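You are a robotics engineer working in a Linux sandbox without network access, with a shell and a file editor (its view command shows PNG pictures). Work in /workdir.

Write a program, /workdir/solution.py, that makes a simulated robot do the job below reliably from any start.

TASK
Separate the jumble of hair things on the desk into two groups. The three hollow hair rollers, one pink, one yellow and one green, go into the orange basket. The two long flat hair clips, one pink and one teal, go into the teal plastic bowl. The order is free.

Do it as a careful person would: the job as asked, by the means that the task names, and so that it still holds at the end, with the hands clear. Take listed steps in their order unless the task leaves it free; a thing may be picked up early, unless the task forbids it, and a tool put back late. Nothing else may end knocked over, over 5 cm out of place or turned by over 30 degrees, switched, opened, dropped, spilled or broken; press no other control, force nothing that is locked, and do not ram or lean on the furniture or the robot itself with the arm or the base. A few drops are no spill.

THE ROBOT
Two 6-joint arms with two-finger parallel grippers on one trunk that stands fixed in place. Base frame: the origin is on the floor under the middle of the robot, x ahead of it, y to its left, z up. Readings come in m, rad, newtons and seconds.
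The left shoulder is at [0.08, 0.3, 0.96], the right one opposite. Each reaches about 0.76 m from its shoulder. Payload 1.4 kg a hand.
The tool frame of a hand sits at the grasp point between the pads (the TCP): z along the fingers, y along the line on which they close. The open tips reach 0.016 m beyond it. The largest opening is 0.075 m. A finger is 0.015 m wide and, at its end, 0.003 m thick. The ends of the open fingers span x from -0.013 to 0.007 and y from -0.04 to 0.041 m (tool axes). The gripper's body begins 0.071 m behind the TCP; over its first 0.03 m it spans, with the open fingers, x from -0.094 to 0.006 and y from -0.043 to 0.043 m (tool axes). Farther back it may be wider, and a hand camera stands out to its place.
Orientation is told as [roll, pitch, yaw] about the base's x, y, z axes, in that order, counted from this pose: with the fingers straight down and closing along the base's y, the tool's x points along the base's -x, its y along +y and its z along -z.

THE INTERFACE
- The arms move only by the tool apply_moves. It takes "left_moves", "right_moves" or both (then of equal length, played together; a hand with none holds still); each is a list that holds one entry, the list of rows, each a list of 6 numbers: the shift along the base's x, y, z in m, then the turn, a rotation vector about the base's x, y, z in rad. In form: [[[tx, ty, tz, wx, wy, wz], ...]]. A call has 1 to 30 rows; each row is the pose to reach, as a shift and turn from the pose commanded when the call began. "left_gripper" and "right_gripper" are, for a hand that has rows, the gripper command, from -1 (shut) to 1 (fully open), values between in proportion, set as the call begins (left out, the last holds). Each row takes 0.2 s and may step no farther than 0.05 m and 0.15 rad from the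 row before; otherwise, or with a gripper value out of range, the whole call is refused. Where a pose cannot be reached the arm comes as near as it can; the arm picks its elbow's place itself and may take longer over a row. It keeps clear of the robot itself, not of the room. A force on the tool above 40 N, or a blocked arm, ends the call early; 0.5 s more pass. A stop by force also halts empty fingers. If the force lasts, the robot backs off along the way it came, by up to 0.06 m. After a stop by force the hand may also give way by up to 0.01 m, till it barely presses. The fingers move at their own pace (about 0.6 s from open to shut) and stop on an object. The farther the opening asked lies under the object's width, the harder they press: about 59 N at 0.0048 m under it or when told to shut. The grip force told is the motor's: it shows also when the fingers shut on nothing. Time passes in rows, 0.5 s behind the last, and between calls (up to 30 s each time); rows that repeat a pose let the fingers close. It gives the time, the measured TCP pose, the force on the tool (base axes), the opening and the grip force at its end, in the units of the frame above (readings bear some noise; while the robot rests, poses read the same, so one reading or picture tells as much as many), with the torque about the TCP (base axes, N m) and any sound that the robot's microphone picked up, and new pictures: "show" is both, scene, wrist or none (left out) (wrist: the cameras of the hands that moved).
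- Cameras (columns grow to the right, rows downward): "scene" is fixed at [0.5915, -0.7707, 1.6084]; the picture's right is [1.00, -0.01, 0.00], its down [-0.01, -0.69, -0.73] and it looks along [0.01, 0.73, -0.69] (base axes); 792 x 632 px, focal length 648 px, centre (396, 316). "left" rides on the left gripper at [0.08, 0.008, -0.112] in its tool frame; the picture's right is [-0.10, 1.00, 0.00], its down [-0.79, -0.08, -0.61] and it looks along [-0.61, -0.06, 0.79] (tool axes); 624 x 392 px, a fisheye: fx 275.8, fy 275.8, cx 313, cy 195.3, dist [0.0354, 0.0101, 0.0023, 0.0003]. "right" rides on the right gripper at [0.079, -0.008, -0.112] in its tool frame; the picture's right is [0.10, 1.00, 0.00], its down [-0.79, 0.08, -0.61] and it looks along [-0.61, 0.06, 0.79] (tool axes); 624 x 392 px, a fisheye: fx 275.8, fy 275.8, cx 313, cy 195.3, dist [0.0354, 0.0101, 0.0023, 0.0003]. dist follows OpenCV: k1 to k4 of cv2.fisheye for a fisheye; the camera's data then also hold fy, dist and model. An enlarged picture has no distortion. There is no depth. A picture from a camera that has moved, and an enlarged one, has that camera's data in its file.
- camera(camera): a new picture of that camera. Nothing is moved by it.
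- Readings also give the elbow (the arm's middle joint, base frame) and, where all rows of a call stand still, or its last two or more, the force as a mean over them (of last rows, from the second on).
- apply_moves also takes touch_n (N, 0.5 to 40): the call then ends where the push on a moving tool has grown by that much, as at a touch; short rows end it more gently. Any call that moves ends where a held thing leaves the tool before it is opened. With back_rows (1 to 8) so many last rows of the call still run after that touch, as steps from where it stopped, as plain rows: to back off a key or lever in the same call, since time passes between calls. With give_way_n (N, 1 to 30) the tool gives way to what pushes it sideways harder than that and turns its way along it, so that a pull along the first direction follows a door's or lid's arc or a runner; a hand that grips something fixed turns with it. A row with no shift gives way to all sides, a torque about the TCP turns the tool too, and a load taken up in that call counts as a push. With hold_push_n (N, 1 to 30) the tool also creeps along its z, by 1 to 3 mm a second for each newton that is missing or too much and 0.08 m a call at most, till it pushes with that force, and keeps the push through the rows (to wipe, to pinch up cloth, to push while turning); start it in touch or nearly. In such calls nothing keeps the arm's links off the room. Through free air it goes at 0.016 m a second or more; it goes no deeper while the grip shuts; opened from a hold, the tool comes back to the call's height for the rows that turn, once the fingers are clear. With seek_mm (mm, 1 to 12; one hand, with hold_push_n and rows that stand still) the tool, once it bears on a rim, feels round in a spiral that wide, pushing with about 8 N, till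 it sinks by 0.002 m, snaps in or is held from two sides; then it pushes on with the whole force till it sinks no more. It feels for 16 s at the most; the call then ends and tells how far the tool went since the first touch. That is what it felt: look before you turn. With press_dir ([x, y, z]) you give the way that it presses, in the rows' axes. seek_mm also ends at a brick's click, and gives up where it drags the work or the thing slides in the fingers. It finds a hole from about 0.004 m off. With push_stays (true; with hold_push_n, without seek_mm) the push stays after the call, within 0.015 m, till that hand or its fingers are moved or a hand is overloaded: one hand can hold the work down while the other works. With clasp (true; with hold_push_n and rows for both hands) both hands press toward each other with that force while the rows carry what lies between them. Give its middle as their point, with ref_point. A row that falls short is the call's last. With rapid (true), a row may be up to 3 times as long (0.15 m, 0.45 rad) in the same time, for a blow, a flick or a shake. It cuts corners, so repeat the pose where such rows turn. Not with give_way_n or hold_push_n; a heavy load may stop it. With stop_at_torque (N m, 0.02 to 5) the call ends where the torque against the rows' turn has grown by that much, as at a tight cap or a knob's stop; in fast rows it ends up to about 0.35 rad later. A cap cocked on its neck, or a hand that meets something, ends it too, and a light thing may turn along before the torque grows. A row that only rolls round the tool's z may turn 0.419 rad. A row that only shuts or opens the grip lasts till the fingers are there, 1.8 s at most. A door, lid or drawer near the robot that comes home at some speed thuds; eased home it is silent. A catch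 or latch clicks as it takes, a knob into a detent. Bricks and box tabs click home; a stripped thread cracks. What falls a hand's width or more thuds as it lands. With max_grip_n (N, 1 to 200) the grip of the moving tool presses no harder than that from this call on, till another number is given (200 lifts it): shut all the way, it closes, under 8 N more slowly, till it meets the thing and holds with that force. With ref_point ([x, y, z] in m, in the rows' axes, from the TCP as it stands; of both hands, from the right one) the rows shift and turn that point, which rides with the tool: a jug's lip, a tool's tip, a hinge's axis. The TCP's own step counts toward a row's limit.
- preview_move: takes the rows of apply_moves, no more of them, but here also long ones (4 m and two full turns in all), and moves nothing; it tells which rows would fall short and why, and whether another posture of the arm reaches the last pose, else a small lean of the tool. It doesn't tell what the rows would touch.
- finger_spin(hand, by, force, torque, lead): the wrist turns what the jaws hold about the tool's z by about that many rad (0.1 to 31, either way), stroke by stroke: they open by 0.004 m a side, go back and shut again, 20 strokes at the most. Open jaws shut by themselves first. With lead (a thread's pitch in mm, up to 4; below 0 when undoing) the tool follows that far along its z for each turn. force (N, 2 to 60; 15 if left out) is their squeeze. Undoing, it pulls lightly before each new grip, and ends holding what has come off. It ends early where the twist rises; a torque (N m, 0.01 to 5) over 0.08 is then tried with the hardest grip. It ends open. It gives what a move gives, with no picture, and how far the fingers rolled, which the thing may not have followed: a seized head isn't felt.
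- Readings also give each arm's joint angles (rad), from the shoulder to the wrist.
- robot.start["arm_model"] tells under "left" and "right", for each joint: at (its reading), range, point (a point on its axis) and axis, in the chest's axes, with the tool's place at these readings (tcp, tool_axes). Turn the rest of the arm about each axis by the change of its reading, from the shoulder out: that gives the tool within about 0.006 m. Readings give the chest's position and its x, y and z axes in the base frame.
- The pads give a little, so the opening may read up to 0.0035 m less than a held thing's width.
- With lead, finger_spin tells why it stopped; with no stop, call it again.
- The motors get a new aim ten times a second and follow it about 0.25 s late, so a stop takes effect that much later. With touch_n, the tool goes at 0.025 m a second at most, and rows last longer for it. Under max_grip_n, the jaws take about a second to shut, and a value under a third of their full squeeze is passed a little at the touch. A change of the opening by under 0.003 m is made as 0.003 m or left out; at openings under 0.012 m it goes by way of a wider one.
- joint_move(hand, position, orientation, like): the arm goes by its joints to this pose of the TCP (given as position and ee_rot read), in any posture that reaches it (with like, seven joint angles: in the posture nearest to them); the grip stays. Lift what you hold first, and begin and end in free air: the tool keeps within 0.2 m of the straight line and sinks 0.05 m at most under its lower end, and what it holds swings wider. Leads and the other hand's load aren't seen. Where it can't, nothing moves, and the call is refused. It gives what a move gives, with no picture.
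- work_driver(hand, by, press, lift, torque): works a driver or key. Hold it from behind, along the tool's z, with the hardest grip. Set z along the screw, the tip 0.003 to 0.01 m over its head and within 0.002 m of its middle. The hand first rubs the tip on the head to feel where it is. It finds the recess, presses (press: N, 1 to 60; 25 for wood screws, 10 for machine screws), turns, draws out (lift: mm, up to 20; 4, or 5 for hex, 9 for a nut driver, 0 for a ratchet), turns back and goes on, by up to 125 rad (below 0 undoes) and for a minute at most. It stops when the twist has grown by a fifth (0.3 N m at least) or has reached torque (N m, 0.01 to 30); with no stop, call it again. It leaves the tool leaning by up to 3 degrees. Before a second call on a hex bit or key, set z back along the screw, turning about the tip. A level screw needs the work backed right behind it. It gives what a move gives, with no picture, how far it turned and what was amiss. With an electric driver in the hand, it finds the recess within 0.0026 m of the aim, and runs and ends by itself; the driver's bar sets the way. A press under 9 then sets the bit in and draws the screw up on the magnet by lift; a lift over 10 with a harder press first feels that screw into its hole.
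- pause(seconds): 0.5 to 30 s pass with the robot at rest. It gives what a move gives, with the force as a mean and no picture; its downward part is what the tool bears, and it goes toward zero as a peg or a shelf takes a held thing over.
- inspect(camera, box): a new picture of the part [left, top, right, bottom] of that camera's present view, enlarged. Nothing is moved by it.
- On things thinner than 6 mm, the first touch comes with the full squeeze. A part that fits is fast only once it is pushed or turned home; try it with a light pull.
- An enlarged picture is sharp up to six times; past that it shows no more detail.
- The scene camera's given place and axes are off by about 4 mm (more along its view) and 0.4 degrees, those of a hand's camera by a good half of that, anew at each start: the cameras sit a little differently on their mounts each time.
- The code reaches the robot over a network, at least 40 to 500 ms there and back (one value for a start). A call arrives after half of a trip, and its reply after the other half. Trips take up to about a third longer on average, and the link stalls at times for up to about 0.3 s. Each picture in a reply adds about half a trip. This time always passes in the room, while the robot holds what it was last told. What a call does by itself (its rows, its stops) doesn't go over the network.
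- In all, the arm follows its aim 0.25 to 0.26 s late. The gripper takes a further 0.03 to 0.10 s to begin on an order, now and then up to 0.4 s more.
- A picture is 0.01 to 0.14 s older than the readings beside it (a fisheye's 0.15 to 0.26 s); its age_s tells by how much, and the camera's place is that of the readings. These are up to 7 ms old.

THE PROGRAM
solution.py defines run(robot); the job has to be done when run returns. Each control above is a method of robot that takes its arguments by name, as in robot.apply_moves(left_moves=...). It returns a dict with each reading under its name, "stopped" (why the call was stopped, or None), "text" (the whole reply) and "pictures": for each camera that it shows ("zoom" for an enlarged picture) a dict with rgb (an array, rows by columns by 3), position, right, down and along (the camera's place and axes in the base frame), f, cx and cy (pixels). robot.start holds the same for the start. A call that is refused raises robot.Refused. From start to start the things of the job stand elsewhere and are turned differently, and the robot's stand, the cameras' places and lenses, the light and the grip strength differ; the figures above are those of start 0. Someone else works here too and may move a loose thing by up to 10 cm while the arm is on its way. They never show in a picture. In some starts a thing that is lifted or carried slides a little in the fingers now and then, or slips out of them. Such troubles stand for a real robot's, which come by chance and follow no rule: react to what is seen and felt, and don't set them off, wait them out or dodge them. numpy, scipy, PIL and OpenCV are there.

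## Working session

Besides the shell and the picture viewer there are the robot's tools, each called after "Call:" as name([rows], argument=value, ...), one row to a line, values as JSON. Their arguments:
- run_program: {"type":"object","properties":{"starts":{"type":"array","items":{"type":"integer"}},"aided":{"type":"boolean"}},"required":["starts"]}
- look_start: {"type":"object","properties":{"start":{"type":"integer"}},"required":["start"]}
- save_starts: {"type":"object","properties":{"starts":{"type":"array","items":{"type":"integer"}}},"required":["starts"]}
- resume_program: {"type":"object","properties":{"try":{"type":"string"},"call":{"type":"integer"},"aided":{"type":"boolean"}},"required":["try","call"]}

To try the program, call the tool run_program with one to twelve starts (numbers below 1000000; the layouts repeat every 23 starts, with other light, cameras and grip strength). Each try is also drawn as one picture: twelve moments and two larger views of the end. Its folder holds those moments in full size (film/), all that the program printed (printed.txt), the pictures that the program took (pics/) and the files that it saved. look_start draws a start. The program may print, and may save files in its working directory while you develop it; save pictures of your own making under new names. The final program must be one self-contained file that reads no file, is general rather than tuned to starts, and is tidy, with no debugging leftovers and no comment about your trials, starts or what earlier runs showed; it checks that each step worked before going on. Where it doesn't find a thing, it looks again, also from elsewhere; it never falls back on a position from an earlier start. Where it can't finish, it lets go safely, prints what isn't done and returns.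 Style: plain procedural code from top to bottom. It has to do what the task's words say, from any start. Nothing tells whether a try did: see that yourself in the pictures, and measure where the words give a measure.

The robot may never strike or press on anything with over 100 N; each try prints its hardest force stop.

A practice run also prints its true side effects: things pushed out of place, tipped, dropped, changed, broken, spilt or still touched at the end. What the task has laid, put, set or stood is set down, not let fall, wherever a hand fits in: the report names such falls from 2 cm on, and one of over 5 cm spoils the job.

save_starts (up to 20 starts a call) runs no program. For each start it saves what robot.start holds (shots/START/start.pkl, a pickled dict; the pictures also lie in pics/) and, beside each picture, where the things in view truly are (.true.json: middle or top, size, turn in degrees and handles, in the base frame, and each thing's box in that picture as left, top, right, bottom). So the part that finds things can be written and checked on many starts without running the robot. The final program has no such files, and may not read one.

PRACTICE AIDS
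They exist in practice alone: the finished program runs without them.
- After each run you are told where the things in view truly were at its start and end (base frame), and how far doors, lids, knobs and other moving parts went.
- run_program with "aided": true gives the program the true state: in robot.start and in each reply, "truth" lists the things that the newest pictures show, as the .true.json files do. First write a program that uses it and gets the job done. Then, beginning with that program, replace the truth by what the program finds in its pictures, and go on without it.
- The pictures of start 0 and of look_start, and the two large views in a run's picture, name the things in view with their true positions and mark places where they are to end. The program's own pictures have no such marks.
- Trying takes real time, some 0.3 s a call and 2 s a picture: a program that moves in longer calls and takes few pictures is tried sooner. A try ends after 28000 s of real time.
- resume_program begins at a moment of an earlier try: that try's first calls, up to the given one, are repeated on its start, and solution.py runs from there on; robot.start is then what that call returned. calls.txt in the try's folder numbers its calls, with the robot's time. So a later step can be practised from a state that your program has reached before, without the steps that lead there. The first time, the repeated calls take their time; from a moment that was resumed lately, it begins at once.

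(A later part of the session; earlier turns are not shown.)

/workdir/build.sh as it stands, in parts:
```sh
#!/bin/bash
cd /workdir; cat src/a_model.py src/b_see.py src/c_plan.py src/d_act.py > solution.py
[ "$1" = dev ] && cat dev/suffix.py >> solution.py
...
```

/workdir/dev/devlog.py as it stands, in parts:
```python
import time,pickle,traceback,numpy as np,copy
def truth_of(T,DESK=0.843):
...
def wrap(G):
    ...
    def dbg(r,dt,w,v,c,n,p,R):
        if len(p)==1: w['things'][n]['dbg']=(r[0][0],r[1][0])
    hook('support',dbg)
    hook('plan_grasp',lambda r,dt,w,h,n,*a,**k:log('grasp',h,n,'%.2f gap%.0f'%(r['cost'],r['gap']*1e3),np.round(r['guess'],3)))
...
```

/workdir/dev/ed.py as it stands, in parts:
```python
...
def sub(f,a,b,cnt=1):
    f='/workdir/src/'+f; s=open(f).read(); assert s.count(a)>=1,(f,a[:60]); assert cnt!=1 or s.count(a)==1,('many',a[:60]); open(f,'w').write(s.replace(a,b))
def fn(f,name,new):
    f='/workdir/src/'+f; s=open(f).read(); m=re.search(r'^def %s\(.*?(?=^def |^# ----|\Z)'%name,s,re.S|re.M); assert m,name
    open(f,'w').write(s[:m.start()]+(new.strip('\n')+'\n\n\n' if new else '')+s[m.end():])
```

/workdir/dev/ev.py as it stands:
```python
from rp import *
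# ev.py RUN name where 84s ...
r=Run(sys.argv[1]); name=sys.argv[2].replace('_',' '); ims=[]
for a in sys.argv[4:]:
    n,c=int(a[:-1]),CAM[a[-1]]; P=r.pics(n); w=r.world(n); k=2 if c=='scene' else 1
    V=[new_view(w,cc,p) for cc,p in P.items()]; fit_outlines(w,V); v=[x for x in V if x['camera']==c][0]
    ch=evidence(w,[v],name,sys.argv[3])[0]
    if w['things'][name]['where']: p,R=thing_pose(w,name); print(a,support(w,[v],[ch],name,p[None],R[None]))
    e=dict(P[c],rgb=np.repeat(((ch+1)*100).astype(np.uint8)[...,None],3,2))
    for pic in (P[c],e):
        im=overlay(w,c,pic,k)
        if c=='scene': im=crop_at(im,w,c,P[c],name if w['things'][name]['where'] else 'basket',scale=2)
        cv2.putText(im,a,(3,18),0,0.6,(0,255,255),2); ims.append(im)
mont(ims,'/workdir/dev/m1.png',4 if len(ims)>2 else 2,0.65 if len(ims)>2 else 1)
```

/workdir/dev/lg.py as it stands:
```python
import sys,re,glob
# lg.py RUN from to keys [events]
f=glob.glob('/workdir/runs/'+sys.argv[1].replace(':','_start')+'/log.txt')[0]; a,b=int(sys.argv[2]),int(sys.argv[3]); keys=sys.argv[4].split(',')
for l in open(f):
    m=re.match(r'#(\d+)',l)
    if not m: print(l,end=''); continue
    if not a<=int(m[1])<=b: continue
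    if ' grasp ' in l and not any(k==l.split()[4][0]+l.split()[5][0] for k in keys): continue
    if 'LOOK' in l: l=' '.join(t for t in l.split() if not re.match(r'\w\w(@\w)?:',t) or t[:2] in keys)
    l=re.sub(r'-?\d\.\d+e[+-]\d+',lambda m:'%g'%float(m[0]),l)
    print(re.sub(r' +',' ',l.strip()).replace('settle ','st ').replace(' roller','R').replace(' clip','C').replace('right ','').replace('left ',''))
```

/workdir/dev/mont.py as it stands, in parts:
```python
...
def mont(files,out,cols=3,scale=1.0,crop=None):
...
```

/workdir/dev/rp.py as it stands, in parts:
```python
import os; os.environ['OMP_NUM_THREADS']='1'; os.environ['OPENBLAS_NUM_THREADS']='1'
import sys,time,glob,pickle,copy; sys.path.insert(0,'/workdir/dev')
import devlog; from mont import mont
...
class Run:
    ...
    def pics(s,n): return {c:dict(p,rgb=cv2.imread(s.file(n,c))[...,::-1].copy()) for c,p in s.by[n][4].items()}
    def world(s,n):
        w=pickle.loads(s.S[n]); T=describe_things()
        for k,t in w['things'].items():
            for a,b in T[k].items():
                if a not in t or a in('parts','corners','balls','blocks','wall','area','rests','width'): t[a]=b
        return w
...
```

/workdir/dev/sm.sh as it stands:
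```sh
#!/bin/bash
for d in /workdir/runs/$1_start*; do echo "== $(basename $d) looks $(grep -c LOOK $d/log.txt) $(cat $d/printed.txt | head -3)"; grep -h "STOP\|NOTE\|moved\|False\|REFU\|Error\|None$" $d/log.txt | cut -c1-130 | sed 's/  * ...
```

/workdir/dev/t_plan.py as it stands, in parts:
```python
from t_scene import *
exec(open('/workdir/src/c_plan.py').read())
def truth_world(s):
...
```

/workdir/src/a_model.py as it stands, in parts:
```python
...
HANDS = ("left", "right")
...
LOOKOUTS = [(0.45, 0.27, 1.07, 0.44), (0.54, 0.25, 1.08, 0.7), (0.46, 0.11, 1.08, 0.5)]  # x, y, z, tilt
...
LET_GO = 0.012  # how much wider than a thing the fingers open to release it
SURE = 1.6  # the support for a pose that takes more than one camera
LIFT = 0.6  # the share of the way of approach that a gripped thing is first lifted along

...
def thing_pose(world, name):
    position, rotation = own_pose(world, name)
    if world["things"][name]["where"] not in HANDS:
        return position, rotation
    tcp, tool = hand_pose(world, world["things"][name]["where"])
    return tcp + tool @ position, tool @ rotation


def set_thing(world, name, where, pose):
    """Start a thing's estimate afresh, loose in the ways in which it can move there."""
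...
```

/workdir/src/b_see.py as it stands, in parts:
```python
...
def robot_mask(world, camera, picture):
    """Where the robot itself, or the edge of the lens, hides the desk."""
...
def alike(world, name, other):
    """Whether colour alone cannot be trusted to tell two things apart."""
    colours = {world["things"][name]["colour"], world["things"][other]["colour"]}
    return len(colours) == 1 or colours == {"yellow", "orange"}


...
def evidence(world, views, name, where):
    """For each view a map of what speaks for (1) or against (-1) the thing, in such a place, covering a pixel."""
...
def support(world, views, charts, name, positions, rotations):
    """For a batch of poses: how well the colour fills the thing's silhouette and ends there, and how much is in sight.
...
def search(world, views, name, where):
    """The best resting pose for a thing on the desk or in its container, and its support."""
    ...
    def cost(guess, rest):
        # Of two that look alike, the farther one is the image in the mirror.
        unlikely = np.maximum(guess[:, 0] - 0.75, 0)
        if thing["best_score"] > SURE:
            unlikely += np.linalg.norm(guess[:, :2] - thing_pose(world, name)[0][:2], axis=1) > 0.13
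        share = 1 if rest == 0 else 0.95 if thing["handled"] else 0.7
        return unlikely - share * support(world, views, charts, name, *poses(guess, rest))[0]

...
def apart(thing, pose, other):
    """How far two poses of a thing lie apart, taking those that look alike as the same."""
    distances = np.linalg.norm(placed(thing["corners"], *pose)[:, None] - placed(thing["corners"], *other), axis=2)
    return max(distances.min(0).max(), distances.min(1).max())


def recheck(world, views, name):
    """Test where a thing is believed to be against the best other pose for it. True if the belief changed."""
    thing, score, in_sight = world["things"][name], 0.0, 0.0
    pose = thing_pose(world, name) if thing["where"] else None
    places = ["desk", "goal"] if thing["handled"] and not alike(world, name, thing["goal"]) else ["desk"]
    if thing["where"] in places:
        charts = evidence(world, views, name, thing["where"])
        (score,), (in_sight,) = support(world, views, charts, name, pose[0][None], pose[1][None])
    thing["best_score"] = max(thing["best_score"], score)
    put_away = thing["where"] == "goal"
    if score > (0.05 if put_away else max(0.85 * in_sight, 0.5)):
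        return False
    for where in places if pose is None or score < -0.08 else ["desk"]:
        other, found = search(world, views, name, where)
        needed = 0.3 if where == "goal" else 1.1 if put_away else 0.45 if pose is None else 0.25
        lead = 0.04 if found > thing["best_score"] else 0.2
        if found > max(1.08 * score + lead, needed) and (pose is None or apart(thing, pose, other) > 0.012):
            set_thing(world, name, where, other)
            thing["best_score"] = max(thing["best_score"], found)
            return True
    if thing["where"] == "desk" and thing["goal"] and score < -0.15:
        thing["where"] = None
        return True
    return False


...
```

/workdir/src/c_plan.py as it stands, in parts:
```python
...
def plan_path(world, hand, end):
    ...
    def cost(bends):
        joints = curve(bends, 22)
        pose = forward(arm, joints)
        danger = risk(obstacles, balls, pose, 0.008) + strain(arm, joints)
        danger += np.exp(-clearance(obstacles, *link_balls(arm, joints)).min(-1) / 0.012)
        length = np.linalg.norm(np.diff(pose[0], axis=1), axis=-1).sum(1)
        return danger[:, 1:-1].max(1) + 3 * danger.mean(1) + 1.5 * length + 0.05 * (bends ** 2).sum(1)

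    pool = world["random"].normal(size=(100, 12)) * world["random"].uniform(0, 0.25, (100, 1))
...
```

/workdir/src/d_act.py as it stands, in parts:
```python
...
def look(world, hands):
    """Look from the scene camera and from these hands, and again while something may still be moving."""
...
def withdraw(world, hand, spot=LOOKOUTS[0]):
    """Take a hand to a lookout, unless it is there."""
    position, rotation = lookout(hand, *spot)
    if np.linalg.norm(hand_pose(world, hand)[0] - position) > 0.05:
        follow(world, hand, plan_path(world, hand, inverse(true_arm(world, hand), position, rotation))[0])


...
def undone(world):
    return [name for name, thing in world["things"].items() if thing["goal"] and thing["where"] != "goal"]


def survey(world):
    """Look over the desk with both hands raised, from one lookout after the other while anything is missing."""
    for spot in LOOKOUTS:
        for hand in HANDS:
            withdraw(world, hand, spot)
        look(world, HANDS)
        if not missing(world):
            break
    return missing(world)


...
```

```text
truly, parts that move: second station desk left drawer slides from 0 (shut) to 250 (open) mm: 0 at the start, 0 to 0 on the way, 0 at the end; sectioning clip jaw turns from 0 (shut) to 24 (open) degrees: -0 at the start, -0 to -0 on the way, -0 at the end; second station desk right drawer slides from 0 (shut) to 250 (open) mm: 0 at the start, 0 to 0 on the way, 0 at the end; sectioning clip jaw turns from 0 (shut) to 24 (open) degrees: -0 at the start, -0 to -0 on the way, -0 at the end; sectioning clip jaw turns from 0 (shut) to 24 (open) degrees: -0 at the start, -0 to -0 on the way, -0 at the end; sectioning clip jaw turns from 0 (shut) to 24 (open) degrees: -0 at the start, -0 to -0 on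 the way, -0 at the end; sectioning clip jaw turns from 0 (shut) to 24 (open) degrees: -0 at the start, -0 to -0 on the way, -0 at the end; sectioning clip jaw turns from 0 (shut) to 24 (open) degrees: -0 at the start, -0 to -0 on the way, -0 at the end

start 22: the program ran to its end; ended at 307 s after 122 calls; force stops 0; side effects: none; picture: runs/010_start22/film.png
truly, at the start (base frame, m): hair roller middle [0.651, 0.234, 0.874], turned -108.0 degrees; roller basket middle [0.607, 0.011, 0.897], turned -91.0 degrees; hair roller middle [0.572, 0.217, 0.874], turned -69.0 degrees; hair roller middle [0.672, 0.308, 0.874], turned 135.0 degrees; sectioning clip middle [0.525, -0.207, 0.847], turned -89.0 degrees; tint bowl middle [0.553, -0.343, 0.872], turned -91.0 degrees; sectioning clip middle [0.539, -0.169, 0.847], turned -89.0 degrees; sectioning clip jaw middle [0.525, -0.214, 0.854], turned to -0.0 degrees (shut 0.0, open 24.0); sectioning clip jaw middle [0.539, -0.176, 0.854], turned to -0.0 degrees (shut 0.0, open 24.0); second station desk right drawer middle [0.578, -0.325, 0.735], slid to 0.0 (shut 0.0, open 0.25); hair ties box middle [0.6, -0.489, 0.863], turned -91.0 degrees; hair oil bottle middle [0.538, -0.567, 0.908], turned -91.0 degrees; second station desk left drawer middle [0.588, 0.099, 0.735], slid to 0.0 (shut 0.0, open 0.25); hair pins box middle [0.739, 0.308, 0.928], turned -83.0 degrees; samples box middle [0.75, -0.3, 0.914], turned -91.0 degrees; samples box middle [0.751, -0.234, 0.914], turned -91.0 degrees
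truly, at the end (base frame, m): hair roller middle [0.568, 0.029, 0.878], turned -123.0 degrees; roller basket middle [0.607, 0.011, 0.897], turned -91.0 degrees; hair roller middle [0.612, 0.076, 0.878], turned -98.0 degrees; hair roller middle [0.564, -0.03, 0.878], turned 131.0 degrees; sectioning clip middle [0.552, -0.327, 0.863], turned 167.0 degrees; tint bowl middle [0.549, -0.345, 0.872], turned -91.0 degrees; sectioning clip middle [0.551, -0.341, 0.867], turned -10.0 degrees; sectioning clip jaw middle [0.545, -0.325, 0.868], turned to -0.0 degrees (shut 0.0, open 24.0); sectioning clip jaw middle [0.556, -0.34, 0.874], turned to -0.0 degrees (shut 0.0, open 24.0); hair pins box middle [0.739, 0.308, 0.928], turned -83.0 degrees; hair ties box middle [0.6, -0.489, 0.863], turned -91.0 degrees; samples box middle [0.75, -0.3, 0.914], turned -91.0 degrees; hair oil bottle middle [0.538, -0.567, 0.908], turned -91.0 degrees; samples box middle [0.751, -0.234, 0.914], turned -91.0 degrees; samples box middle [0.753, -0.168, 0.914], turned -91.0 degrees; sample box middle [0.752, -0.202, 0.893], turned -91.0 degrees
truly, parts that move: sectioning clip jaw turns from 0 (shut) to 24 (open) degrees: -0 at the start, -0 to -0 on the way, -0 at the end; sectioning clip jaw turns from 0 (shut) to 24 (open) degrees: -0 at the start, -0 to -0 on the way, -0 at the end; second station desk right drawer slides from 0 (shut) to 250 (open) mm: 0 at the start, 0 to 0 on the way, 0 at the end; second station desk left drawer slides from 0 (shut) to 250 (open) mm: 0 at the start, 0 to 0 on the way, 0 at the end; sectioning clip jaw turns from 0 (shut) to 24 (open) degrees: -0 at the start, -0 to -0 on the way, -0 at the end; sectioning clip jaw turns from 0 (shut) to 24 (open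) degrees: -0 at the start, -0 to -0 on the way, -0 at the end; sectioning clip jaw turns from 0 (shut) to 24 (open) degrees: -0 at the start, -0 to -0 on the way, -0 at the end; sectioning clip jaw turns from 0 (shut) to 24 (open) degrees: -0 at the start, -0 to -0 on the way, -0 at the end

start 23: the program ran to its end; ended at 703 s after 319 calls; force stops 0; side effects: none; picture: runs/010_start23/film.png
truly, at the start (base frame, m): hair roller middle [0.608, 0.226, 0.874], turned -90.0 degrees; roller basket middle [0.678, -0.011, 0.897], turned -87.0 degrees; hair roller middle [0.664, 0.302, 0.874], turned 70.0 degrees; hair roller middle [0.683, 0.228, 0.874], turned 99.0 degrees; sectioning clip middle [0.613, -0.235, 0.847], turned -84.0 degrees; tint bowl middle [0.665, -0.377, 0.872], turned -178.0 degrees; sectioning clip middle [0.625, -0.197, 0.847], turned -85.0 degrees; sectioning clip jaw middle [0.613, -0.242, 0.854], turned to -0.0 degrees (shut 0.0, open 24.0); sectioning clip jaw middle [0.625, -0.203, 0.854], turned to -0.0 degrees (shut 0.0, open 24.0); second station desk right drawer middle [0.676, -0.349, 0.735], slid to 0.0 (shut 0.0, open 0.25); second station desk left drawer middle [0.652, 0.075, 0.735], slid to 0.0 (shut 0.0, open 0.25); hair ties box middle [0.711, -0.51, 0.863], turned -87.0 degrees; balayage board middle [0.57, 0.645, 1.057], turned -25.0 degrees; hair oil bottle middle [0.655, -0.593, 0.908], turned -87.0 degrees; hair pins box middle [0.785, 0.296, 0.928], turned -79.0 degrees; white cart top right drawer middle [0.535, 0.683, 0.786], slid to 0.0 (shut 0.0, open 0.304)
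truly, at the end (base frame, m): hair roller middle [0.648, 0.007, 0.878], turned -112.0 degrees; roller basket middle [0.678, -0.011, 0.897], turned -87.0 degrees; hair roller middle [0.683, 0.045, 0.878], turned 30.0 degrees; hair roller middle [0.632, -0.05, 0.878], turned 82.0 degrees; sectioning clip middle [0.684, -0.372, 0.862], turned 90.0 degrees; tint bowl middle [0.665, -0.374, 0.872], turned -180.0 degrees; sectioning clip middle [0.672, -0.38, 0.866], turned -66.0 degrees; sectioning clip jaw middle [0.67, -0.388, 0.871], turned to -0.0 degrees (shut 0.0, open 24.0); sectioning clip jaw middle [0.685, -0.367, 0.87], turned to -0.0 degrees (shut 0.0, open 24.0); hair pins box middle [0.785, 0.296, 0.928], turned -79.0 degrees; balayage board middle [0.57, 0.645, 1.057], turned -25.0 degrees; hair ties box middle [0.711, -0.51, 0.863], turned -87.0 degrees; second station desk right drawer middle [0.676, -0.349, 0.735], slid to 0.0 (shut 0.0, open 0.25); hair oil bottle middle [0.655, -0.593, 0.908], turned -87.0 degrees; samples box middle [0.841, -0.244, 0.914], turned -87.0 degrees; samples box middle [0.845, -0.31, 0.914], turned -87.0 degrees
truly, parts that move: sectioning clip jaw turns from 0 (shut) to 24 (open) degrees: -0 at the start, -0 to -0 on the way, -0 at the end; sectioning clip jaw turns from 0 (shut) to 24 (open) degrees: -0 at the start, -0 to -0 on the way, -0 at the end; second station desk right drawer slides from 0 (shut) to 250 (open) mm: 0 at the start, 0 to 0 on the way, 0 at the end; second station desk left drawer slides from 0 (shut) to 250 (open) mm: 0 at the start, 0 to 0 on the way, 0 at the end; white cart top right drawer slides from 0 (shut) to 304 (open) mm: 0 at the start, 0 to 0 on the way, 0 at the end; sectioning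 clip jaw turns from 0 (shut) to 24 (open) degrees: -0 at the start, -0 to -0 on the way, -0 at the end; sectioning clip jaw turns from 0 (shut) to 24 (open) degrees: -0 at the start, -0 to -0 on the way, -0 at the end; sectioning clip jaw turns from 0 (shut) to 24 (open) degrees: -0 at the start, -0 to -0 on the way, -0 at the end

start 24: the program ran to its end; ended at 282 s after 127 calls; force stops 0; side effects: none; picture: runs/010_start24/film.png
truly, at the start (base frame, m): hair roller middle [0.51, 0.267, 0.874], turned 165.0 degrees; roller basket middle [0.609, -0.011, 0.897], turned -95.0 degrees; hair roller middle [0.574, 0.267, 0.874], turned 131.0 degrees; hair roller middle [0.644, 0.248, 0.874], turned 93.0 degrees; sectioning clip middle [0.513, -0.224, 0.847], turned -93.0 degrees; tint bowl middle [0.597, -0.348, 0.872], turned -96.0 degrees; sectioning clip middle [0.53, -0.187, 0.847], turned -93.0 degrees; sectioning clip jaw middle [0.513, -0.23, 0.854], turned to -0.0 degrees (shut 0.0, open 24.0); sectioning clip jaw middle [0.53, -0.194, 0.854], turned to -0.0 degrees (shut 0.0, open 24.0); second station desk right drawer middle [0.559, -0.345, 0.735], slid to 0.0 (shut 0.0, open 0.25); hair ties box middle [0.571, -0.509, 0.863], turned -95.0 degrees; hair oil bottle middle [0.504, -0.584, 0.908], turned -95.0 degrees; samples box middle [0.732, -0.331, 0.914], turned -95.0 degrees; samples box middle [0.738, -0.265, 0.914], turned -95.0 degrees; sample box middle [0.74, -0.233, 0.893], turned -95.0 degrees; samples box middle [0.743, -0.199, 0.914], turned -95.0 degrees
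truly, at the end (base frame, m): hair roller middle [0.554, 0.012, 0.878], turned 145.0 degrees; roller basket middle [0.609, -0.011, 0.897], turned -95.0 degrees; hair roller middle [0.615, 0.052, 0.878], turned 75.0 degrees; hair roller middle [0.565, -0.054, 0.878], turned 96.0 degrees; sectioning clip middle [0.604, -0.331, 0.864], turned 65.0 degrees; tint bowl middle [0.598, -0.348, 0.872], turned -96.0 degrees; sectioning clip middle [0.589, -0.339, 0.868], turned -65.0 degrees; sectioning clip jaw middle [0.587, -0.345, 0.874], turned to -0.0 degrees (shut 0.0, open 24.0); sectioning clip jaw middle [0.605, -0.326, 0.871], turned to -0.0 degrees (shut 0.0, open 24.0); samples box middle [0.732, -0.331, 0.914], turned -95.0 degrees; samples box middle [0.738, -0.265, 0.914], turned -95.0 degrees; hair ties box middle [0.571, -0.509, 0.863], turned -95.0 degrees; hair pins box middle [0.759, 0.277, 0.928], turned -87.0 degrees; samples box middle [0.743, -0.199, 0.914], turned -95.0 degrees; sample box middle [0.74, -0.233, 0.893], turned -95.0 degrees; hair oil bottle middle [0.504, -0.584, 0.908], turned -95.0 degrees
truly, parts that move: sectioning clip jaw turns from 0 (shut) to 24 (open) degrees: -0 at the start, -0 to -0 on the way, -0 at the end; sectioning clip jaw turns from 0 (shut) to 24 (open) degrees: -0 at the start, -0 to -0 on the way, -0 at the end; second station desk right drawer slides from 0 (shut) to 250 (open) mm: 0 at the start, 0 to 0 on the way, 0 at the end; second station desk left drawer slides from 0 (shut) to 250 (open) mm: 0 at the start, 0 to 0 on the way, 0 at the end; sectioning clip jaw turns from 0 (shut) to 24 (open) degrees: -0 at the start, -0 to -0 on the way, -0 at the end; sectioning clip jaw turns from 0 (shut) to 24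 (open) degrees: -0 at the start, -0 to -0 on the way, -0 at the end; sectioning clip jaw turns from 0 (shut) to 24 (open) degrees: -0 at the start, -0 to -0 on the way, -0 at the end; sectioning clip jaw turns from 0 (shut) to 24 (open) degrees: -0 at the start, -0 to -0 on the way, -0 at the end

start 26: the program ran to its end; ended at 323 s after 145 calls; force stops 0; side effects: none; picture: runs/010_start26/film.png
truly, at the start (base frame, m): hair roller middle [0.61, 0.164, 0.874], turned 175.0 degrees; roller basket middle [0.604, -0.009, 0.897], turned -88.0 degrees; hair roller middle [0.584, 0.26, 0.874], turned -168.0 degrees; hair roller middle [0.513, 0.373, 0.874], turned -114.0 degrees; sectioning clip middle [0.534, -0.231, 0.847], turned -86.0 degrees; tint bowl middle [0.571, -0.366, 0.872], turned -88.0 degrees; sectioning clip middle [0.547, -0.193, 0.847], turned -86.0 degrees; sectioning clip jaw middle [0.535, -0.238, 0.854], turned to -0.0 degrees (shut 0.0, open 24.0); sectioning clip jaw middle [0.547, -0.199, 0.854], turned to -0.0 degrees (shut 0.0, open 24.0); second station desk right drawer middle [0.595, -0.346, 0.735], slid to 0.0 (shut 0.0, open 0.25); hair ties box middle [0.626, -0.508, 0.863], turned -88.0 degrees; hair pins box middle [0.719, 0.295, 0.928], turned -80.0 degrees; second station desk left drawer middle [0.581, 0.078, 0.735], slid to 0.0 (shut 0.0, open 0.25); hair oil bottle middle [0.568, -0.59, 0.908], turned -88.0 degrees; samples box middle [0.764, -0.311, 0.914], turned -88.0 degrees; samples box middle [0.762, -0.246, 0.914], turned -88.0 degrees
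truly, at the end (base frame, m): hair roller middle [0.558, -0.042, 0.878], turned -111.0 degrees; roller basket middle [0.604, -0.009, 0.897], turned -88.0 degrees; hair roller middle [0.557, 0.021, 0.878], turned 174.0 degrees; hair roller middle [0.609, 0.055, 0.878], turned -153.0 degrees; sectioning clip middle [0.653, -0.359, 0.866], turned 178.0 degrees; tint bowl middle [0.649, -0.386, 0.872], turned -87.0 degrees; sectioning clip jaw middle [0.645, -0.359, 0.87], turned to -0.0 degrees (shut 0.0, open 24.0); sectioning clip jaw middle [0.656, -0.373, 0.87], turned to -0.0 degrees (shut 0.0, open 24.0); hair pins box middle [0.719, 0.295, 0.928], turned -80.0 degrees; samples box middle [0.762, -0.246, 0.914], turned -88.0 degrees; samples box middle [0.764, -0.311, 0.914], turned -88.0 degrees; samples box middle [0.76, -0.18, 0.914], turned -88.0 degrees; hair ties box middle [0.626, -0.508, 0.863], turned -88.0 degrees; sample box middle [0.761, -0.214, 0.893], turned -88.0 degrees; balayage board middle [0.512, 0.65, 1.057], turned -26.0 degrees; hair oil bottle middle [0.568, -0.59, 0.908], turned -88.0 degrees
truly, parts that move: sectioning clip jaw turns from 0 (shut) to 24 (open) degrees: -0 at the start, -0 to -0 on the way, -0 at the end; sectioning clip jaw turns from 0 (shut) to 24 (open) degrees: -0 at the start, -0 to -0 on the way, -0 at the end; second station desk right drawer slides from 0 (shut) to 250 (open) mm: 0 at the start, 0 to 0 on the way, 0 at the end; second station desk left drawer slides from 0 (shut) to 250 (open) mm: 0 at the start, 0 to 0 on the way, 0 at the end; sectioning clip jaw turns from 0 (shut) to 24 (open) degrees: -0 at the start, -0 to 0.7 on the way, 0.7 at the end; sectioning clip jaw turns from 0 (shut) to 24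 (open) degrees: 0 at the start, 0 to 0 on the way, 0 at the end; sectioning clip jaw turns from 0 (shut) to 24 (open) degrees: -0 at the start, -0 to -0 on the way, -0 at the end; sectioning clip jaw turns from 0 (shut) to 24 (open) degrees: -0 at the start, -0 to -0 on the way, -0 at the end

start 38: the program ran to its end; ended at 359 s after 139 calls; force stops 0; side effects: none; picture: runs/010_start38/film.png
truly, at the start (base frame, m): hair roller middle [0.652, 0.159, 0.874], turned -156.0 degrees; roller basket middle [0.655, -0.022, 0.897], turned -95.0 degrees; hair roller middle [0.635, 0.332, 0.874], turned 33.0 degrees; hair roller middle [0.742, 0.321, 0.874], turned -4.0 degrees; sectioning clip middle [0.561, -0.235, 0.847], turned -92.0 degrees; tint bowl middle [0.582, -0.373, 0.872], turned -95.0 degrees; sectioning clip middle [0.578, -0.199, 0.847], turned -92.0 degrees; sectioning clip jaw middle [0.56, -0.242, 0.854], turned to -0.0 degrees (shut 0.0, open 24.0); sectioning clip jaw middle [0.577, -0.205, 0.854], turned to -0.0 degrees (shut 0.0, open 24.0); second station desk right drawer middle [0.608, -0.356, 0.735], slid to 0.0 (shut 0.0, open 0.25); hair ties box middle [0.621, -0.521, 0.863], turned -95.0 degrees; hair oil bottle middle [0.554, -0.596, 0.908], turned -95.0 degrees; second station desk left drawer middle [0.641, 0.066, 0.735], slid to 0.0 (shut 0.0, open 0.25); samples box middle [0.78, -0.341, 0.914], turned -95.0 degrees; samples box middle [0.785, -0.275, 0.914], turned -95.0 degrees; sample box middle [0.788, -0.243, 0.893], turned -95.0 degrees
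truly, at the end (base frame, m): hair roller middle [0.602, -0.05, 0.878], turned -110.0 degrees; roller basket middle [0.655, -0.022, 0.897], turned -95.0 degrees; hair roller middle [0.617, 0.012, 0.878], turned -5.0 degrees; hair roller middle [0.646, 0.047, 0.878], turned -98.0 degrees; sectioning clip middle [0.585, -0.359, 0.863], turned -175.0 degrees; tint bowl middle [0.582, -0.375, 0.872], turned -95.0 degrees; sectioning clip middle [0.589, -0.373, 0.868], turned 7.0 degrees; sectioning clip jaw middle [0.577, -0.359, 0.867], turned to -0.0 degrees (shut 0.0, open 24.0); sectioning clip jaw middle [0.593, -0.373, 0.876], turned to -0.0 degrees (shut 0.0, open 24.0); hair ties box middle [0.621, -0.521, 0.863], turned -95.0 degrees; samples box middle [0.78, -0.341, 0.914], turned -95.0 degrees; samples box middle [0.785, -0.275, 0.914], turned -95.0 degrees; hair oil bottle middle [0.554, -0.596, 0.908], turned -95.0 degrees; second station desk right drawer middle [0.608, -0.356, 0.735], slid to 0.0 (shut 0.0, open 0.25); samples box middle [0.791, -0.209, 0.914], turned -95.0 degrees; sample box middle [0.788, -0.243, 0.893], turned -95.0 degrees
truly, parts that move: sectioning clip jaw turns from 0 (shut) to 24 (open) degrees: -0 at the start, -0 to -0 on the way, -0 at the end; sectioning clip jaw turns from 0 (shut) to 24 (open) degrees: -0 at the start, -0 to -0 on the way, -0 at the end; second station desk right drawer slides from 0 (shut) to 250 (open) mm: 0 at the start, 0 to 0 on the way, 0 at the end; second station desk left drawer slides from 0 (shut) to 250 (open) mm: 0 at the start, 0 to 0 on the way, 0 at the end; sectioning clip jaw turns from 0 (shut) to 24 (open) degrees: -0 at the start, -0 to -0 on the way, -0 at the end; sectioning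 clip jaw turns from 0 (shut) to 24 (open) degrees: -0 at the start, -0 to -0 on the way, -0 at the end; sectioning clip jaw turns from 0 (shut) to 24 (open) degrees: -0 at the start, -0 to -0 on the way, -0 at the end; sectioning clip jaw turns from 0 (shut) to 24 (open) degrees: -0 at the start, -0 to -0 on the way, -0 at the end
```

```bash
cd /workdir && dev/sm.sh 010 | grep -v "mv .*\[ *-\?[0-9]\. *-\?[0-9]\. *-\?\(1\?[0-9]\)\.\]" | cut -c1-400
```

```text
== 010_start15 looks 48 
#97 275s mv teal clip [12. 0. 0.]
#138 359s mv teal clip [ -2. 11. -10.]
#99 [tealC] 
== 010_start16 looks 48 
#103 212s mv teal clip [11. 5. -1.]
#105 [tealC] 
== 010_start17 looks 52 
#85 212s mv bowl [ 30. -39. 0.]
#20 [tealC] #31 [tealC] #94 [bowl] 
== 010_start18 looks 61 
#18 [pinkR] #23 [pinkR] #34 [pinkR] #39 [pinkR] #42 [pinkR] #53 [pinkR] 
== 010_start19 looks 50 
#68 [pin box] #71 [pin box] #94 [tealC] #97 [tealC] 
== 010_start20 looks 49 
#86 239s mv pink roller [ 4. 18. 0.]
#102 282s mv teal clip [14. 10. 0.]
#124 332s settle right False tol1.5 miss [ 0.3 -0.3 1.8] 0.3deg F [-4.5, -1.7, 1.6]
#104 [tealC] #105 [tealC] #109 [tealC] #140 [pinkR] 
== 010_start21 looks 56 
#103 293s settle right False tol1.5 miss [0.1 0.5 3.9] 0.5deg F [-0.6, 0.2, 6.8]
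#138 370s settle right False tol1.5 miss [ 0.9 -0.6 3.1] 0.3deg F [-9.5, -5.1, 3.5]
#18 [tealC] #29 [tealC] #46 [tealC] #51 [tealC] #60 [tealC] #63 [tealC] #106 [tealC] #109 [tealC] 
== 010_start22 looks 45 
#27 83s mv pink roller [ 6. -10. -10.]
#119 302s mv teal clip [ 2. 10. -13.]

== 010_start23 looks 128 
#158 378s PLACE right teal clip None
#218 496s mv teal clip [-15. -1. 0.]
#218 496s PLACE right teal clip None
#277 612s PLACE right teal clip None
#160 [tealC] #220 [tealC] #279 [tealC] #319 [pinkC] 
== 010_start24 looks 44 

== 010_start26 looks 56 
#88 211s mv bowl [ 59. -15. 0.]
#89 211s mv bowl [18. -4. 0.]
#142 318s mv pink clip [-13. 5. -13.]
#142 318s mv teal clip [ 6. 23. -22.]
#89 [bowl] #145 [pinkC] 
== 010_start38 looks 47 
#85 237s mv yellow roller [ -9. 3. -29.]
#101 [tealC] #103 [tealC] 
```

```bash
cd /workdir && python3 dev/lg.py 010:23 108 136 BO,pc,tc | grep -v path | cut -c1-200; echo; for s in 18:pr 21:tc 17:tc 19:tc 20:tc 38:tc; do python3 dev/lg.py 010:${s%:*} 3 400 BA,${s#*:} | grep "CHANGED" | cut -c1-150; echo; done
```

```text
#108 279s LOOK sr 1.1 BO:-5,2,0/-0[1.2/1.5] pc@G:-2,1,10/-4/t32(13)[0.5/1.8] tc:-2,-1,2/-1[0.0/0.8]
#108 279s grasp tealC 0.67 gap33 [-0.052 0.295 -0.017 0.25 0.012 0. ]
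#110 283s LOOK sr 1.1 BO:-6,2,0/-0[0.8/1.1] pc@G:-2,1,10/-4/t32(13)[0.5/1.7] tc:-3,-1,2/-0[0.9/1.4]
#110 283s grasp tealC 0.67 gap33 [-0.052 0.295 -0.017 0.25 0.012 0. ]
#111 286s st True tol4.0 at [ 0.616 -0.208 0.888] miss [0.1 1.9 2.8] 0.4deg F [6.0, 1.3, 2.0]
#112 287s LOOK sr 0.8 BO:-6,2,0/-0[0.8/0.9] pc@G:-2,1,10/-4/t32(13)[0.6/1.5] tc:-5,-1,2/0[0.9/1.4]
#112 287s grasp tealC 0.68 gap33 [-0.052 0.295 -0.017 0.25 0.012 0. ]
#114 291s st True tol1.5 at [ 0.62 -0.207 0.864] miss [-1. 0. -0.4] 0.2deg F [6.4, 1.1, 3.2]
#115 293s gap 0.0 -> 12.4 17.8
#117 296s LOOK sr 0.4 BO:-6,2,0/-0[0.8/0.9] pc@G:-2,1,10/-4/t32(13)[0.6/1.5] tc@H:-6,0,1/2/t15(14)
#117 296s PICK tealC True
#117 296s release tealC 1.60 [-0.974 0.358 0.506 0.454 -0.014 -0.005 0.004]
#119 301s LOOK sr 0.6 BO:-5,2,0/-0[1.0/1.3] pc@G:-2,1,10/-4/t32(13)[0.5/1.8] tc@H:-5,-3,0/-0/t31(29)
#119 301s release tealC 1.61 [-0.973 0.359 0.508 0.454 -0.014 -0.005 0.004]
#121 305s LOOK sr 0.7 BO:-6,2,0/-0[1.3/1.6] pc@G:-2,1,10/-4/t32(13)[0.4/1.9] tc@H:-4,0,-1/1/t38(35)
#121 305s release tealC 1.60 [-0.971 0.359 0.508 0.454 -0.014 -0.005 0.004]
#123 309s LOOK sr 0.7 BO:-6,2,0/-0[1.2/1.5] pc@G:-2,1,10/-4/t32(13)[0.4/2.0] tc@H:-4,0,-1/0/t39(37)
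#123 309s release tealC 1.59 [-0.971 0.359 0.508 0.453 -0.014 -0.005 0.004]
#125 313s LOOK sr 0.7 BO:-6,2,0/-0[1.1/1.4] pc@G:-2,1,10/-4/t32(13)[0.3/1.8] tc@H:-3,-1,-4/0/t41(38)
#125 313s release tealC 1.59 [-0.971 0.358 0.508 0.453 -0.014 -0.005 0.004]
#127 317s LOOK sr 0.7 BO:-6,2,0/-1[1.1/1.4] pc@G:-2,1,10/-4/t32(13)[0.1/1.4] tc@H:-1,-2,-4/1/t42(42)
#127 317s release tealC 1.58 [-0.972 0.357 0.507 0.453 -0.014 -0.005 0.004]
#129 321s LOOK sr 0.6 BO:-6,2,0/-1[0.9/1.2] pc@G:-2,1,10/-4/t32(13)[0.1/1.2] tc@H:-2,0,-3/1/t44(44)
#129 321s release tealC 1.58 [-0.971 0.357 0.507 0.453 -0.014 -0.005 0.004]
#131 324s LOOK sr 0.6 BO:-6,2,0/-1[0.8/1.1] pc@G:-2,1,10/-4/t32(13)[-0.0/0.8] tc@H:-2,0,-3/1/t46(45)
#131 324s release tealC 1.58 [-0.971 0.356 0.507 0.454 -0.014 -0.005 0.004]
#133 328s LOOK sr 0.7 BO:-6,2,0/-1[0.8/1.0] pc@G:-2,1,10/-4/t32(13)[-0.1/0.7] tc@H:-3,-1,-2/1/t46(46)
#133 328s release tealC 1.59 [-0.968 0.355 0.506 0.454 -0.014 -0.005 0.004]
#135 332s LOOK sr 0.6 BO:-6,2,0/-1[0.7/0.9] pc@G:-2,1,10/-4/t32(13)[-0.0/0.6] tc@H:-2,0,-3/1/t47(47)
#135 332s release tealC 1.59 [-0.967 0.355 0.506 0.454 -0.014 -0.005 0.004]

#18 69s LOOK sl 2.5 BA:4,5,-1[1.2/1.3] pr:145,-459,-13/t90(0)[1.0/1.3] CHANGED ['pinkR']
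#23 84s LOOK sl 3.1 BA:4,6,-1[1.1/1.2] pr:7,7,0[1.5/1.8] CHANGED ['pinkR']
#34 116s LOOK sl 1.9 BA:4,6,-1[1.4/1.5] pr:144,-459,-13/t90(0)[1.0/1.3] CHANGED ['pinkR']
#39 131s LOOK sl 2.1 BA:4,5,-1[0.7/0.8] pr:3,6,0[1.5/1.8] CHANGED ['pinkR']
#42 141s LOOK sl 2.3 BA:4,6,-1[1.2/1.3] pr:144,-460,-13/t90(0)[1.0/1.3] CHANGED ['pinkR']
#53 178s LOOK sl 2.1 BA:4,6,-1[0.7/0.7] pr:4,5,0[1.3/1.5] CHANGED ['pinkR']

#18 63s LOOK sl 2.1 BA:-14,-3,0[0.9/1.0] tc:-5,-48,0/-1[0.2/0.8] CHANGED ['tealC']
#29 98s LOOK sl 1.8 BA:-15,-3,0[1.0/1.2] tc:-16,-1,0/-0[0.5/1.2] CHANGED ['tealC']
#46 139s LOOK sl 3.0 BA:-15,-2,0[0.9/1.0] tc:-4,-68,0/-2[0.2/1.0] CHANGED ['tealC']
#51 155s LOOK sl 2.0 BA:-15,-3,0[1.1/1.2] tc:-14,-2,0/-1[1.0/1.7] CHANGED ['tealC']
#60 181s LOOK sl 1.6 BA:-16,-3,0[0.9/1.0] tc:-11,-31,0/191[0.2/1.1] CHANGED ['tealC']
#63 190s LOOK sl 1.4 BA:-15,-4,0[0.7/0.9] tc:-16,-2,0/-0[0.5/1.2] CHANGED ['tealC']
#106 299s LOOK sr 1.1 BA:-17,-3,-1[0.4/0.4] tc:-15,-22,0/-1[0.3/1.2] CHANGED ['tealC']
#109 308s LOOK sr 1.7 BA:-18,-3,-1[0.5/0.6] tc:-19,2,0/-2[0.8/2.6] CHANGED ['tealC']

#20 59s LOOK sl 1.6 BA:2,1,0[1.0/1.1] tc:-3,-29,0/12[0.1/0.4] CHANGED ['tealC']
#31 87s LOOK sl 1.0 BA:2,-1,-1[0.7/0.8] tc:2,3,0/-1[0.5/0.8] CHANGED ['tealC']
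#94 229s LOOK sr 0.9 BA:3,0,-1[0.2/0.2] tc:3,6,0/-0[0.2/0.7] CHANGED ['bowl']

#68 196s LOOK sl 1.1 BA:0,2,-1[1.1/1.2] tc:-1,-1,1/-1[0.1/0.6] CHANGED ['pin box']
#71 203s LOOK sl 1.5 BA:-1,1,-1[1.1/1.2] tc:0,0,2/-0[0.9/2.2] CHANGED ['pin box']
#94 261s LOOK sr 0.7 BA:0,0,-1[0.8/0.9] tc:-4,25,0/175[0.2/0.4] CHANGED ['tealC']
#97 269s LOOK sr 1.6 BA:-1,1,-1[0.8/0.8] tc:0,-2,0/-0[1.1/1.7] CHANGED ['tealC']

#104 285s LOOK sr 0.9 BA:8,-2,-1[0.8/0.9] tc:11,3,0/164/t90(0)[0.1/0.9] CHANGED ['tealC']
#105 288s LOOK sr 0.8 BA:8,-2,-1[0.8/0.9] tc:8,2,0/179[0.2/0.7] CHANGED ['tealC']
#109 299s LOOK sr 1.4 BA:8,-2,-1[1.2/1.3] tc:8,1,0/-2[1.0/2.6] CHANGED ['tealC']
#140 364s LOOK srl 2.3 BA:8,-2,-1[2.1/2.3] tc@G:6,6,3/3/t28(20)[-0.1/0.4] CHANGED ['pinkR']

#101 278s LOOK sr 0.6 BA:-5,8,-2[1.0/1.1] tc:-5,19,0/177[0.3/0.5] CHANGED ['tealC']
#103 284s LOOK sr 1.3 BA:-5,8,-2[1.0/1.1] tc:-4,17,1/-2[0.9/1.7] CHANGED ['tealC']
```

```bash
cd /workdir && python3 - <<'E'
import sys; sys.path.insert(0,'dev')
from rp import *
r=Run('010:23')
for n in range(116,134):
    x=r.by[n]
    if len(x[2].get('right_moves',[[0]])[0])>1: print(n,len(x[2]['right_moves'][0]),np.round(x[2]['right_moves'][0][-1],3),x[3]['right_position'],x[3]['right_ee_rot'],x[3]['right_joint angles'])
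print(r.by[130][3]['text'][:600])
E
grep "#1[23].*path" runs/010_start23/log.txt | tr '\n' ' '
python3 dev/ev.py 010:21 teal_clip desk 18s 46s 46l 106r
```

```text
116 6 [-0.008 -0.001  0.048  0.     0.     0.   ] [0.6142, -0.2075, 0.8926] [0.281, -0.009, -1.471] [0.089, 1.005, 0.0, 0.716, 1.14, 1.576, 1.559]
118 7 [-0.013 -0.057  0.113 -0.13  -0.26   0.209] [0.6015, -0.2634, 1.0059] [0.504, -0.178, -1.283] [-0.007, 0.677, 0.0, 0.913, 1.018, 1.578, 1.229]
120 5 [ 0.017 -0.042 -0.007 -0.257 -0.038  0.137] [0.6165, -0.3067, 1.0118] [0.473, -0.435, -1.127] [-0.04, 0.71, 0.0, 0.843, 0.969, 1.691, 0.942]
122 4 [ 0.001 -0.019  0.001 -0.016 -0.017  0.035] [0.6157, -0.324, 1.0177] [0.483, -0.466, -1.099] [-0.075, 0.684, 0.0, 0.874, 0.93, 1.669, 0.874]
124 4 [ 0.003 -0.023  0.01   0.025 -0.03  -0.095] [0.6217, -0.3471, 1.0283] [0.536, -0.456, -1.221] [-0.113, 0.691, 0.0, 0.84, 0.93, 1.682, 0.942]
126 4 [ 0.009 -0.015 -0.001  0.025 -0.032 -0.014] [0.6315, -0.3617, 1.0274] [0.578, -0.443, -1.244] [-0.148, 0.719, 0.0, 0.813, 0.901, 1.641, 0.937]
128 4 [ 0.002 -0.008  0.008 -0.033 -0.023 -0.037] [0.6336, -0.3724, 1.0357] [0.592, -0.478, -1.295] [-0.154, 0.71, 0.0, 0.806, 0.888, 1.686, 0.948]
130 4 [ 0.01  -0.007 -0.005 -0.048 -0.02  -0.01 ] [0.6421, -0.3805, 1.0306] [0.597, -0.525, -1.307] [-0.154, 0.728, 0.0, 0.812, 0.841, 1.723, 0.927]
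132 4 [ 0.001 -0.002 -0.002  0.028 -0.007  0.006] [0.6431, -0.3833, 1.0295] [0.616, -0.506, -1.316] [-0.168, 0.724, 0.0, 0.824, 0.826, 1.695, 0.934]
t: 323.4
left_position: [0.4517, 0.2661, 1.0735]
left_ee_rot: [0.01, -0.405, 0.042]
left_ft_force: [3.5, -1.3, 2.0]
left_moment: [-0.02, -0.03, -0.02]
left_finger_gap: 0.0418
left_gripper_force: 0.1
left_joint angles: [0.099, 0.349, 0.0, 1.038, 1.356, 1.637, 0.131]
left_elbow: [0.17, 0.2891, 1.2079]
right_position: [0.6421, -0.3805, 1.0306]
right_ee_rot: [0.597, -0.525, -1.307]
right_ft_force: [-4.7, 0.7, -1.5]
right_moment: [0.05, 0.05, 0.03]
right_finger_gap: 0.0122
right_gripper_force: 15.9
right_joint angles: [-0.154, 0.728, 0.0, 0.812, 0.841, 1.723, 0.927]
right_elbow: [0.2532, -0.3299, 1
#121 305s path right risk 0.00 #123 309s path right risk 0.00 #125 313s path right risk 0.00 #127 317s path right risk 0.00 #129 321s path right risk 0.00 #131 324s path right risk 0.00 #133 328s path right risk 0.00 #135 332s path right risk 0.00 #137 336s path right risk 0.00 #139 340s path right risk 0.00 18s (array([-0.01603851]), array([0.45382762]))
46s (array([-0.03794882]), array([0.33411167]))
46l (array([0.35665381]), array([0.43539228]))
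106r (array([-0.06626939]), array([0.07440993]))
```

View /workdir/dev/m1.png

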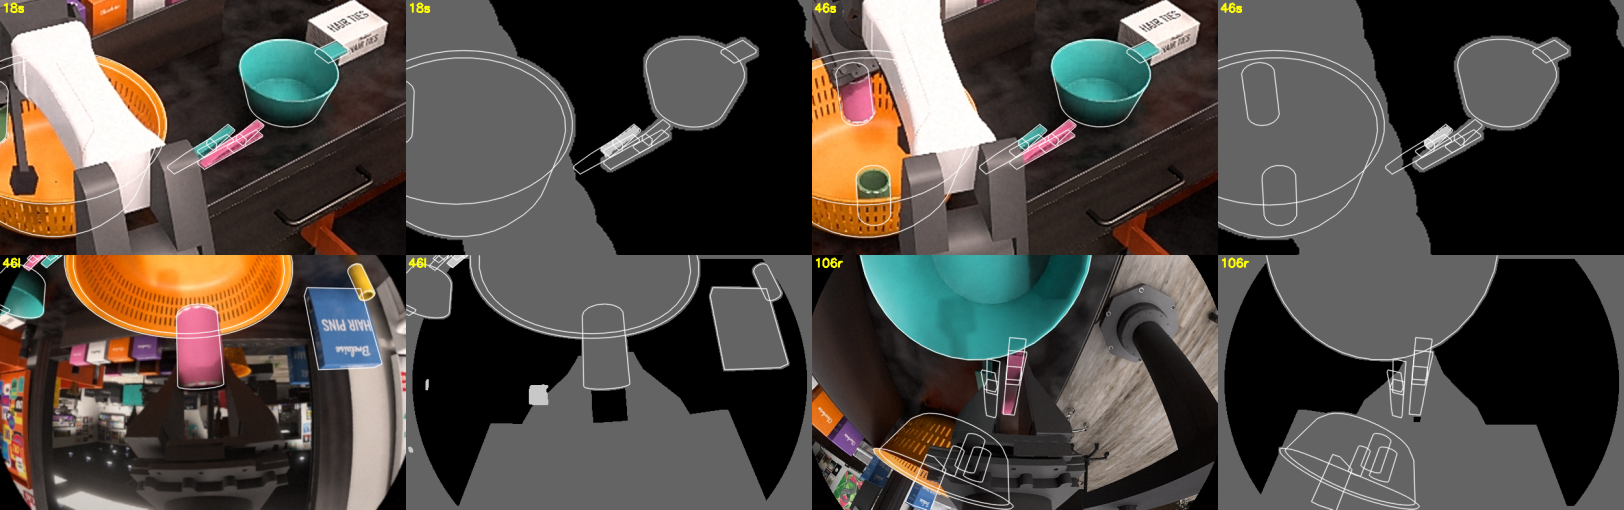

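```bash
cd /workdir && python3 - <<'E'
import sys; sys.path.insert(0,'/workdir/dev')
from ed import *
sub('b_see.py','''        if thing["best_score"] > SURE:
            unlikely += np.linalg.norm(guess[:, :2] - thing_pose(world, name)[0][:2], axis=1) > 0.13
''','''        if thing["best_score"]:
            far = np.linalg.norm(guess[:, :2] - thing_pose(world, name)[0][:2], axis=1) > 0.13
            unlikely += far * min(thing["best_score"], 1.2)
''')
sub('a_model.py','''SURE = 1.6  # the support for a pose that takes more than one camera
''','')
fn('b_see.py','recheck','''
def recheck(world, views, name):
    """Test where a thing is believed to be against the best other pose for it. True if the belief changed."""
    thing, score, in_sight = world["things"][name], 0.0, 0.0
    pose = thing_pose(world, name) if thing["where"] else None
    places = ["desk", "goal"] if thing["handled"] and not alike(world, name, thing["goal"]) else ["desk"]
    if thing["where"] in places:
        charts = evidence(world, views, name, thing["where"])
        (score,), (in_sight,) = support(world, views, charts, name, pose[0][None], pose[1][None])
    put_away, rivals = thing["where"] == "goal", []
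    if score <= (0.05 if put_away else max(0.85 * in_sight, 0.5)):
        for where in places if pose is None or score < -0.08 else ["desk"]:
            other, found = search(world, views, name, where)
            needed = 0.3 if where == "goal" else 1.1 if put_away else 0.45 if pose is None else 0.25
            lead = 0.04 + 0.08 * score if found > thing["best_score"] else 0.3
            if found > max(score + lead, needed) and (pose is None or apart(thing, pose, other) > 0.012):
                rivals.append((found - needed, where, other, found))
    if rivals:
        _, where, other, score = max(rivals)
        set_thing(world, name, where, other)
    gone = thing["where"] == "desk" and thing["goal"] and score < -0.15
    thing.update(where=None if gone else thing["where"], best_score=max(thing["best_score"], score))
    return bool(rivals or gone)
''')
sub('c_plan.py','''        length = np.linalg.norm(np.diff(pose[0], axis=1), axis=-1).sum(1)
        return danger[:, 1:-1].max(1) + 3 * danger.mean(1) + 1.5 * length + 0.05 * (bends ** 2).sum(1)
''','''        steps = np.linalg.norm(np.diff(pose[0], axis=1), axis=-1) + 0.002
        return (steps * (1.5 + 10 * (danger[:, 1:] + danger[:, :-1]))).sum(1) + danger.max(1) + 0.05 * (bends ** 2).sum(1)
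''')
sub('d_act.py','''    for spot in LOOKOUTS:
        for hand in HANDS:
            withdraw(world, hand, spot)
        look(world, HANDS)
''','''    for spot in LOOKOUTS:
        for hand in HANDS:
            withdraw(world, hand, spot)
        for name in undone(world):  # three cameras together may overrule what was seen before
            world["things"][name]["best_score"] = 0
        look(world, HANDS)
''')
s=open('dev/devlog.py').read()
s=s.replace("""        if len(p)==1: w['things'][n]['dbg']=(r[0][0],r[1][0])
""","""        if sys._getframe(2).f_code.co_name=='recheck': w['things'][n]['dbg']=(r[0][0],r[1][0])
""").replace("import time,","import sys,time,")
open('dev/devlog.py','w').write(s)
E
cd dev; python3 - <<'E'
from rp import *
ims=[]
for d,n in (('010:21',18),('010:21',106),('010:17',20),('010:19',94),('010:38',101),('009:13',50)):
    r=Run(d); w=r.world(n); p=r.pics(n)['scene']
    m=robot_mask(w,'scene',p); im=p['rgb'][...,::-1].copy()
    im=np.clip(255*(im/255.)**0.6,0,255).astype(np.uint8)
    cv2.drawContours(im,cv2.findContours(m.astype(np.uint8),cv2.RETR_LIST,cv2.CHAIN_APPROX_NONE)[0],-1,(0,255,0),1); ims.append(im)
mont(ims,'m1.png',3,0.75)
E
```

```text
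(no output)
```

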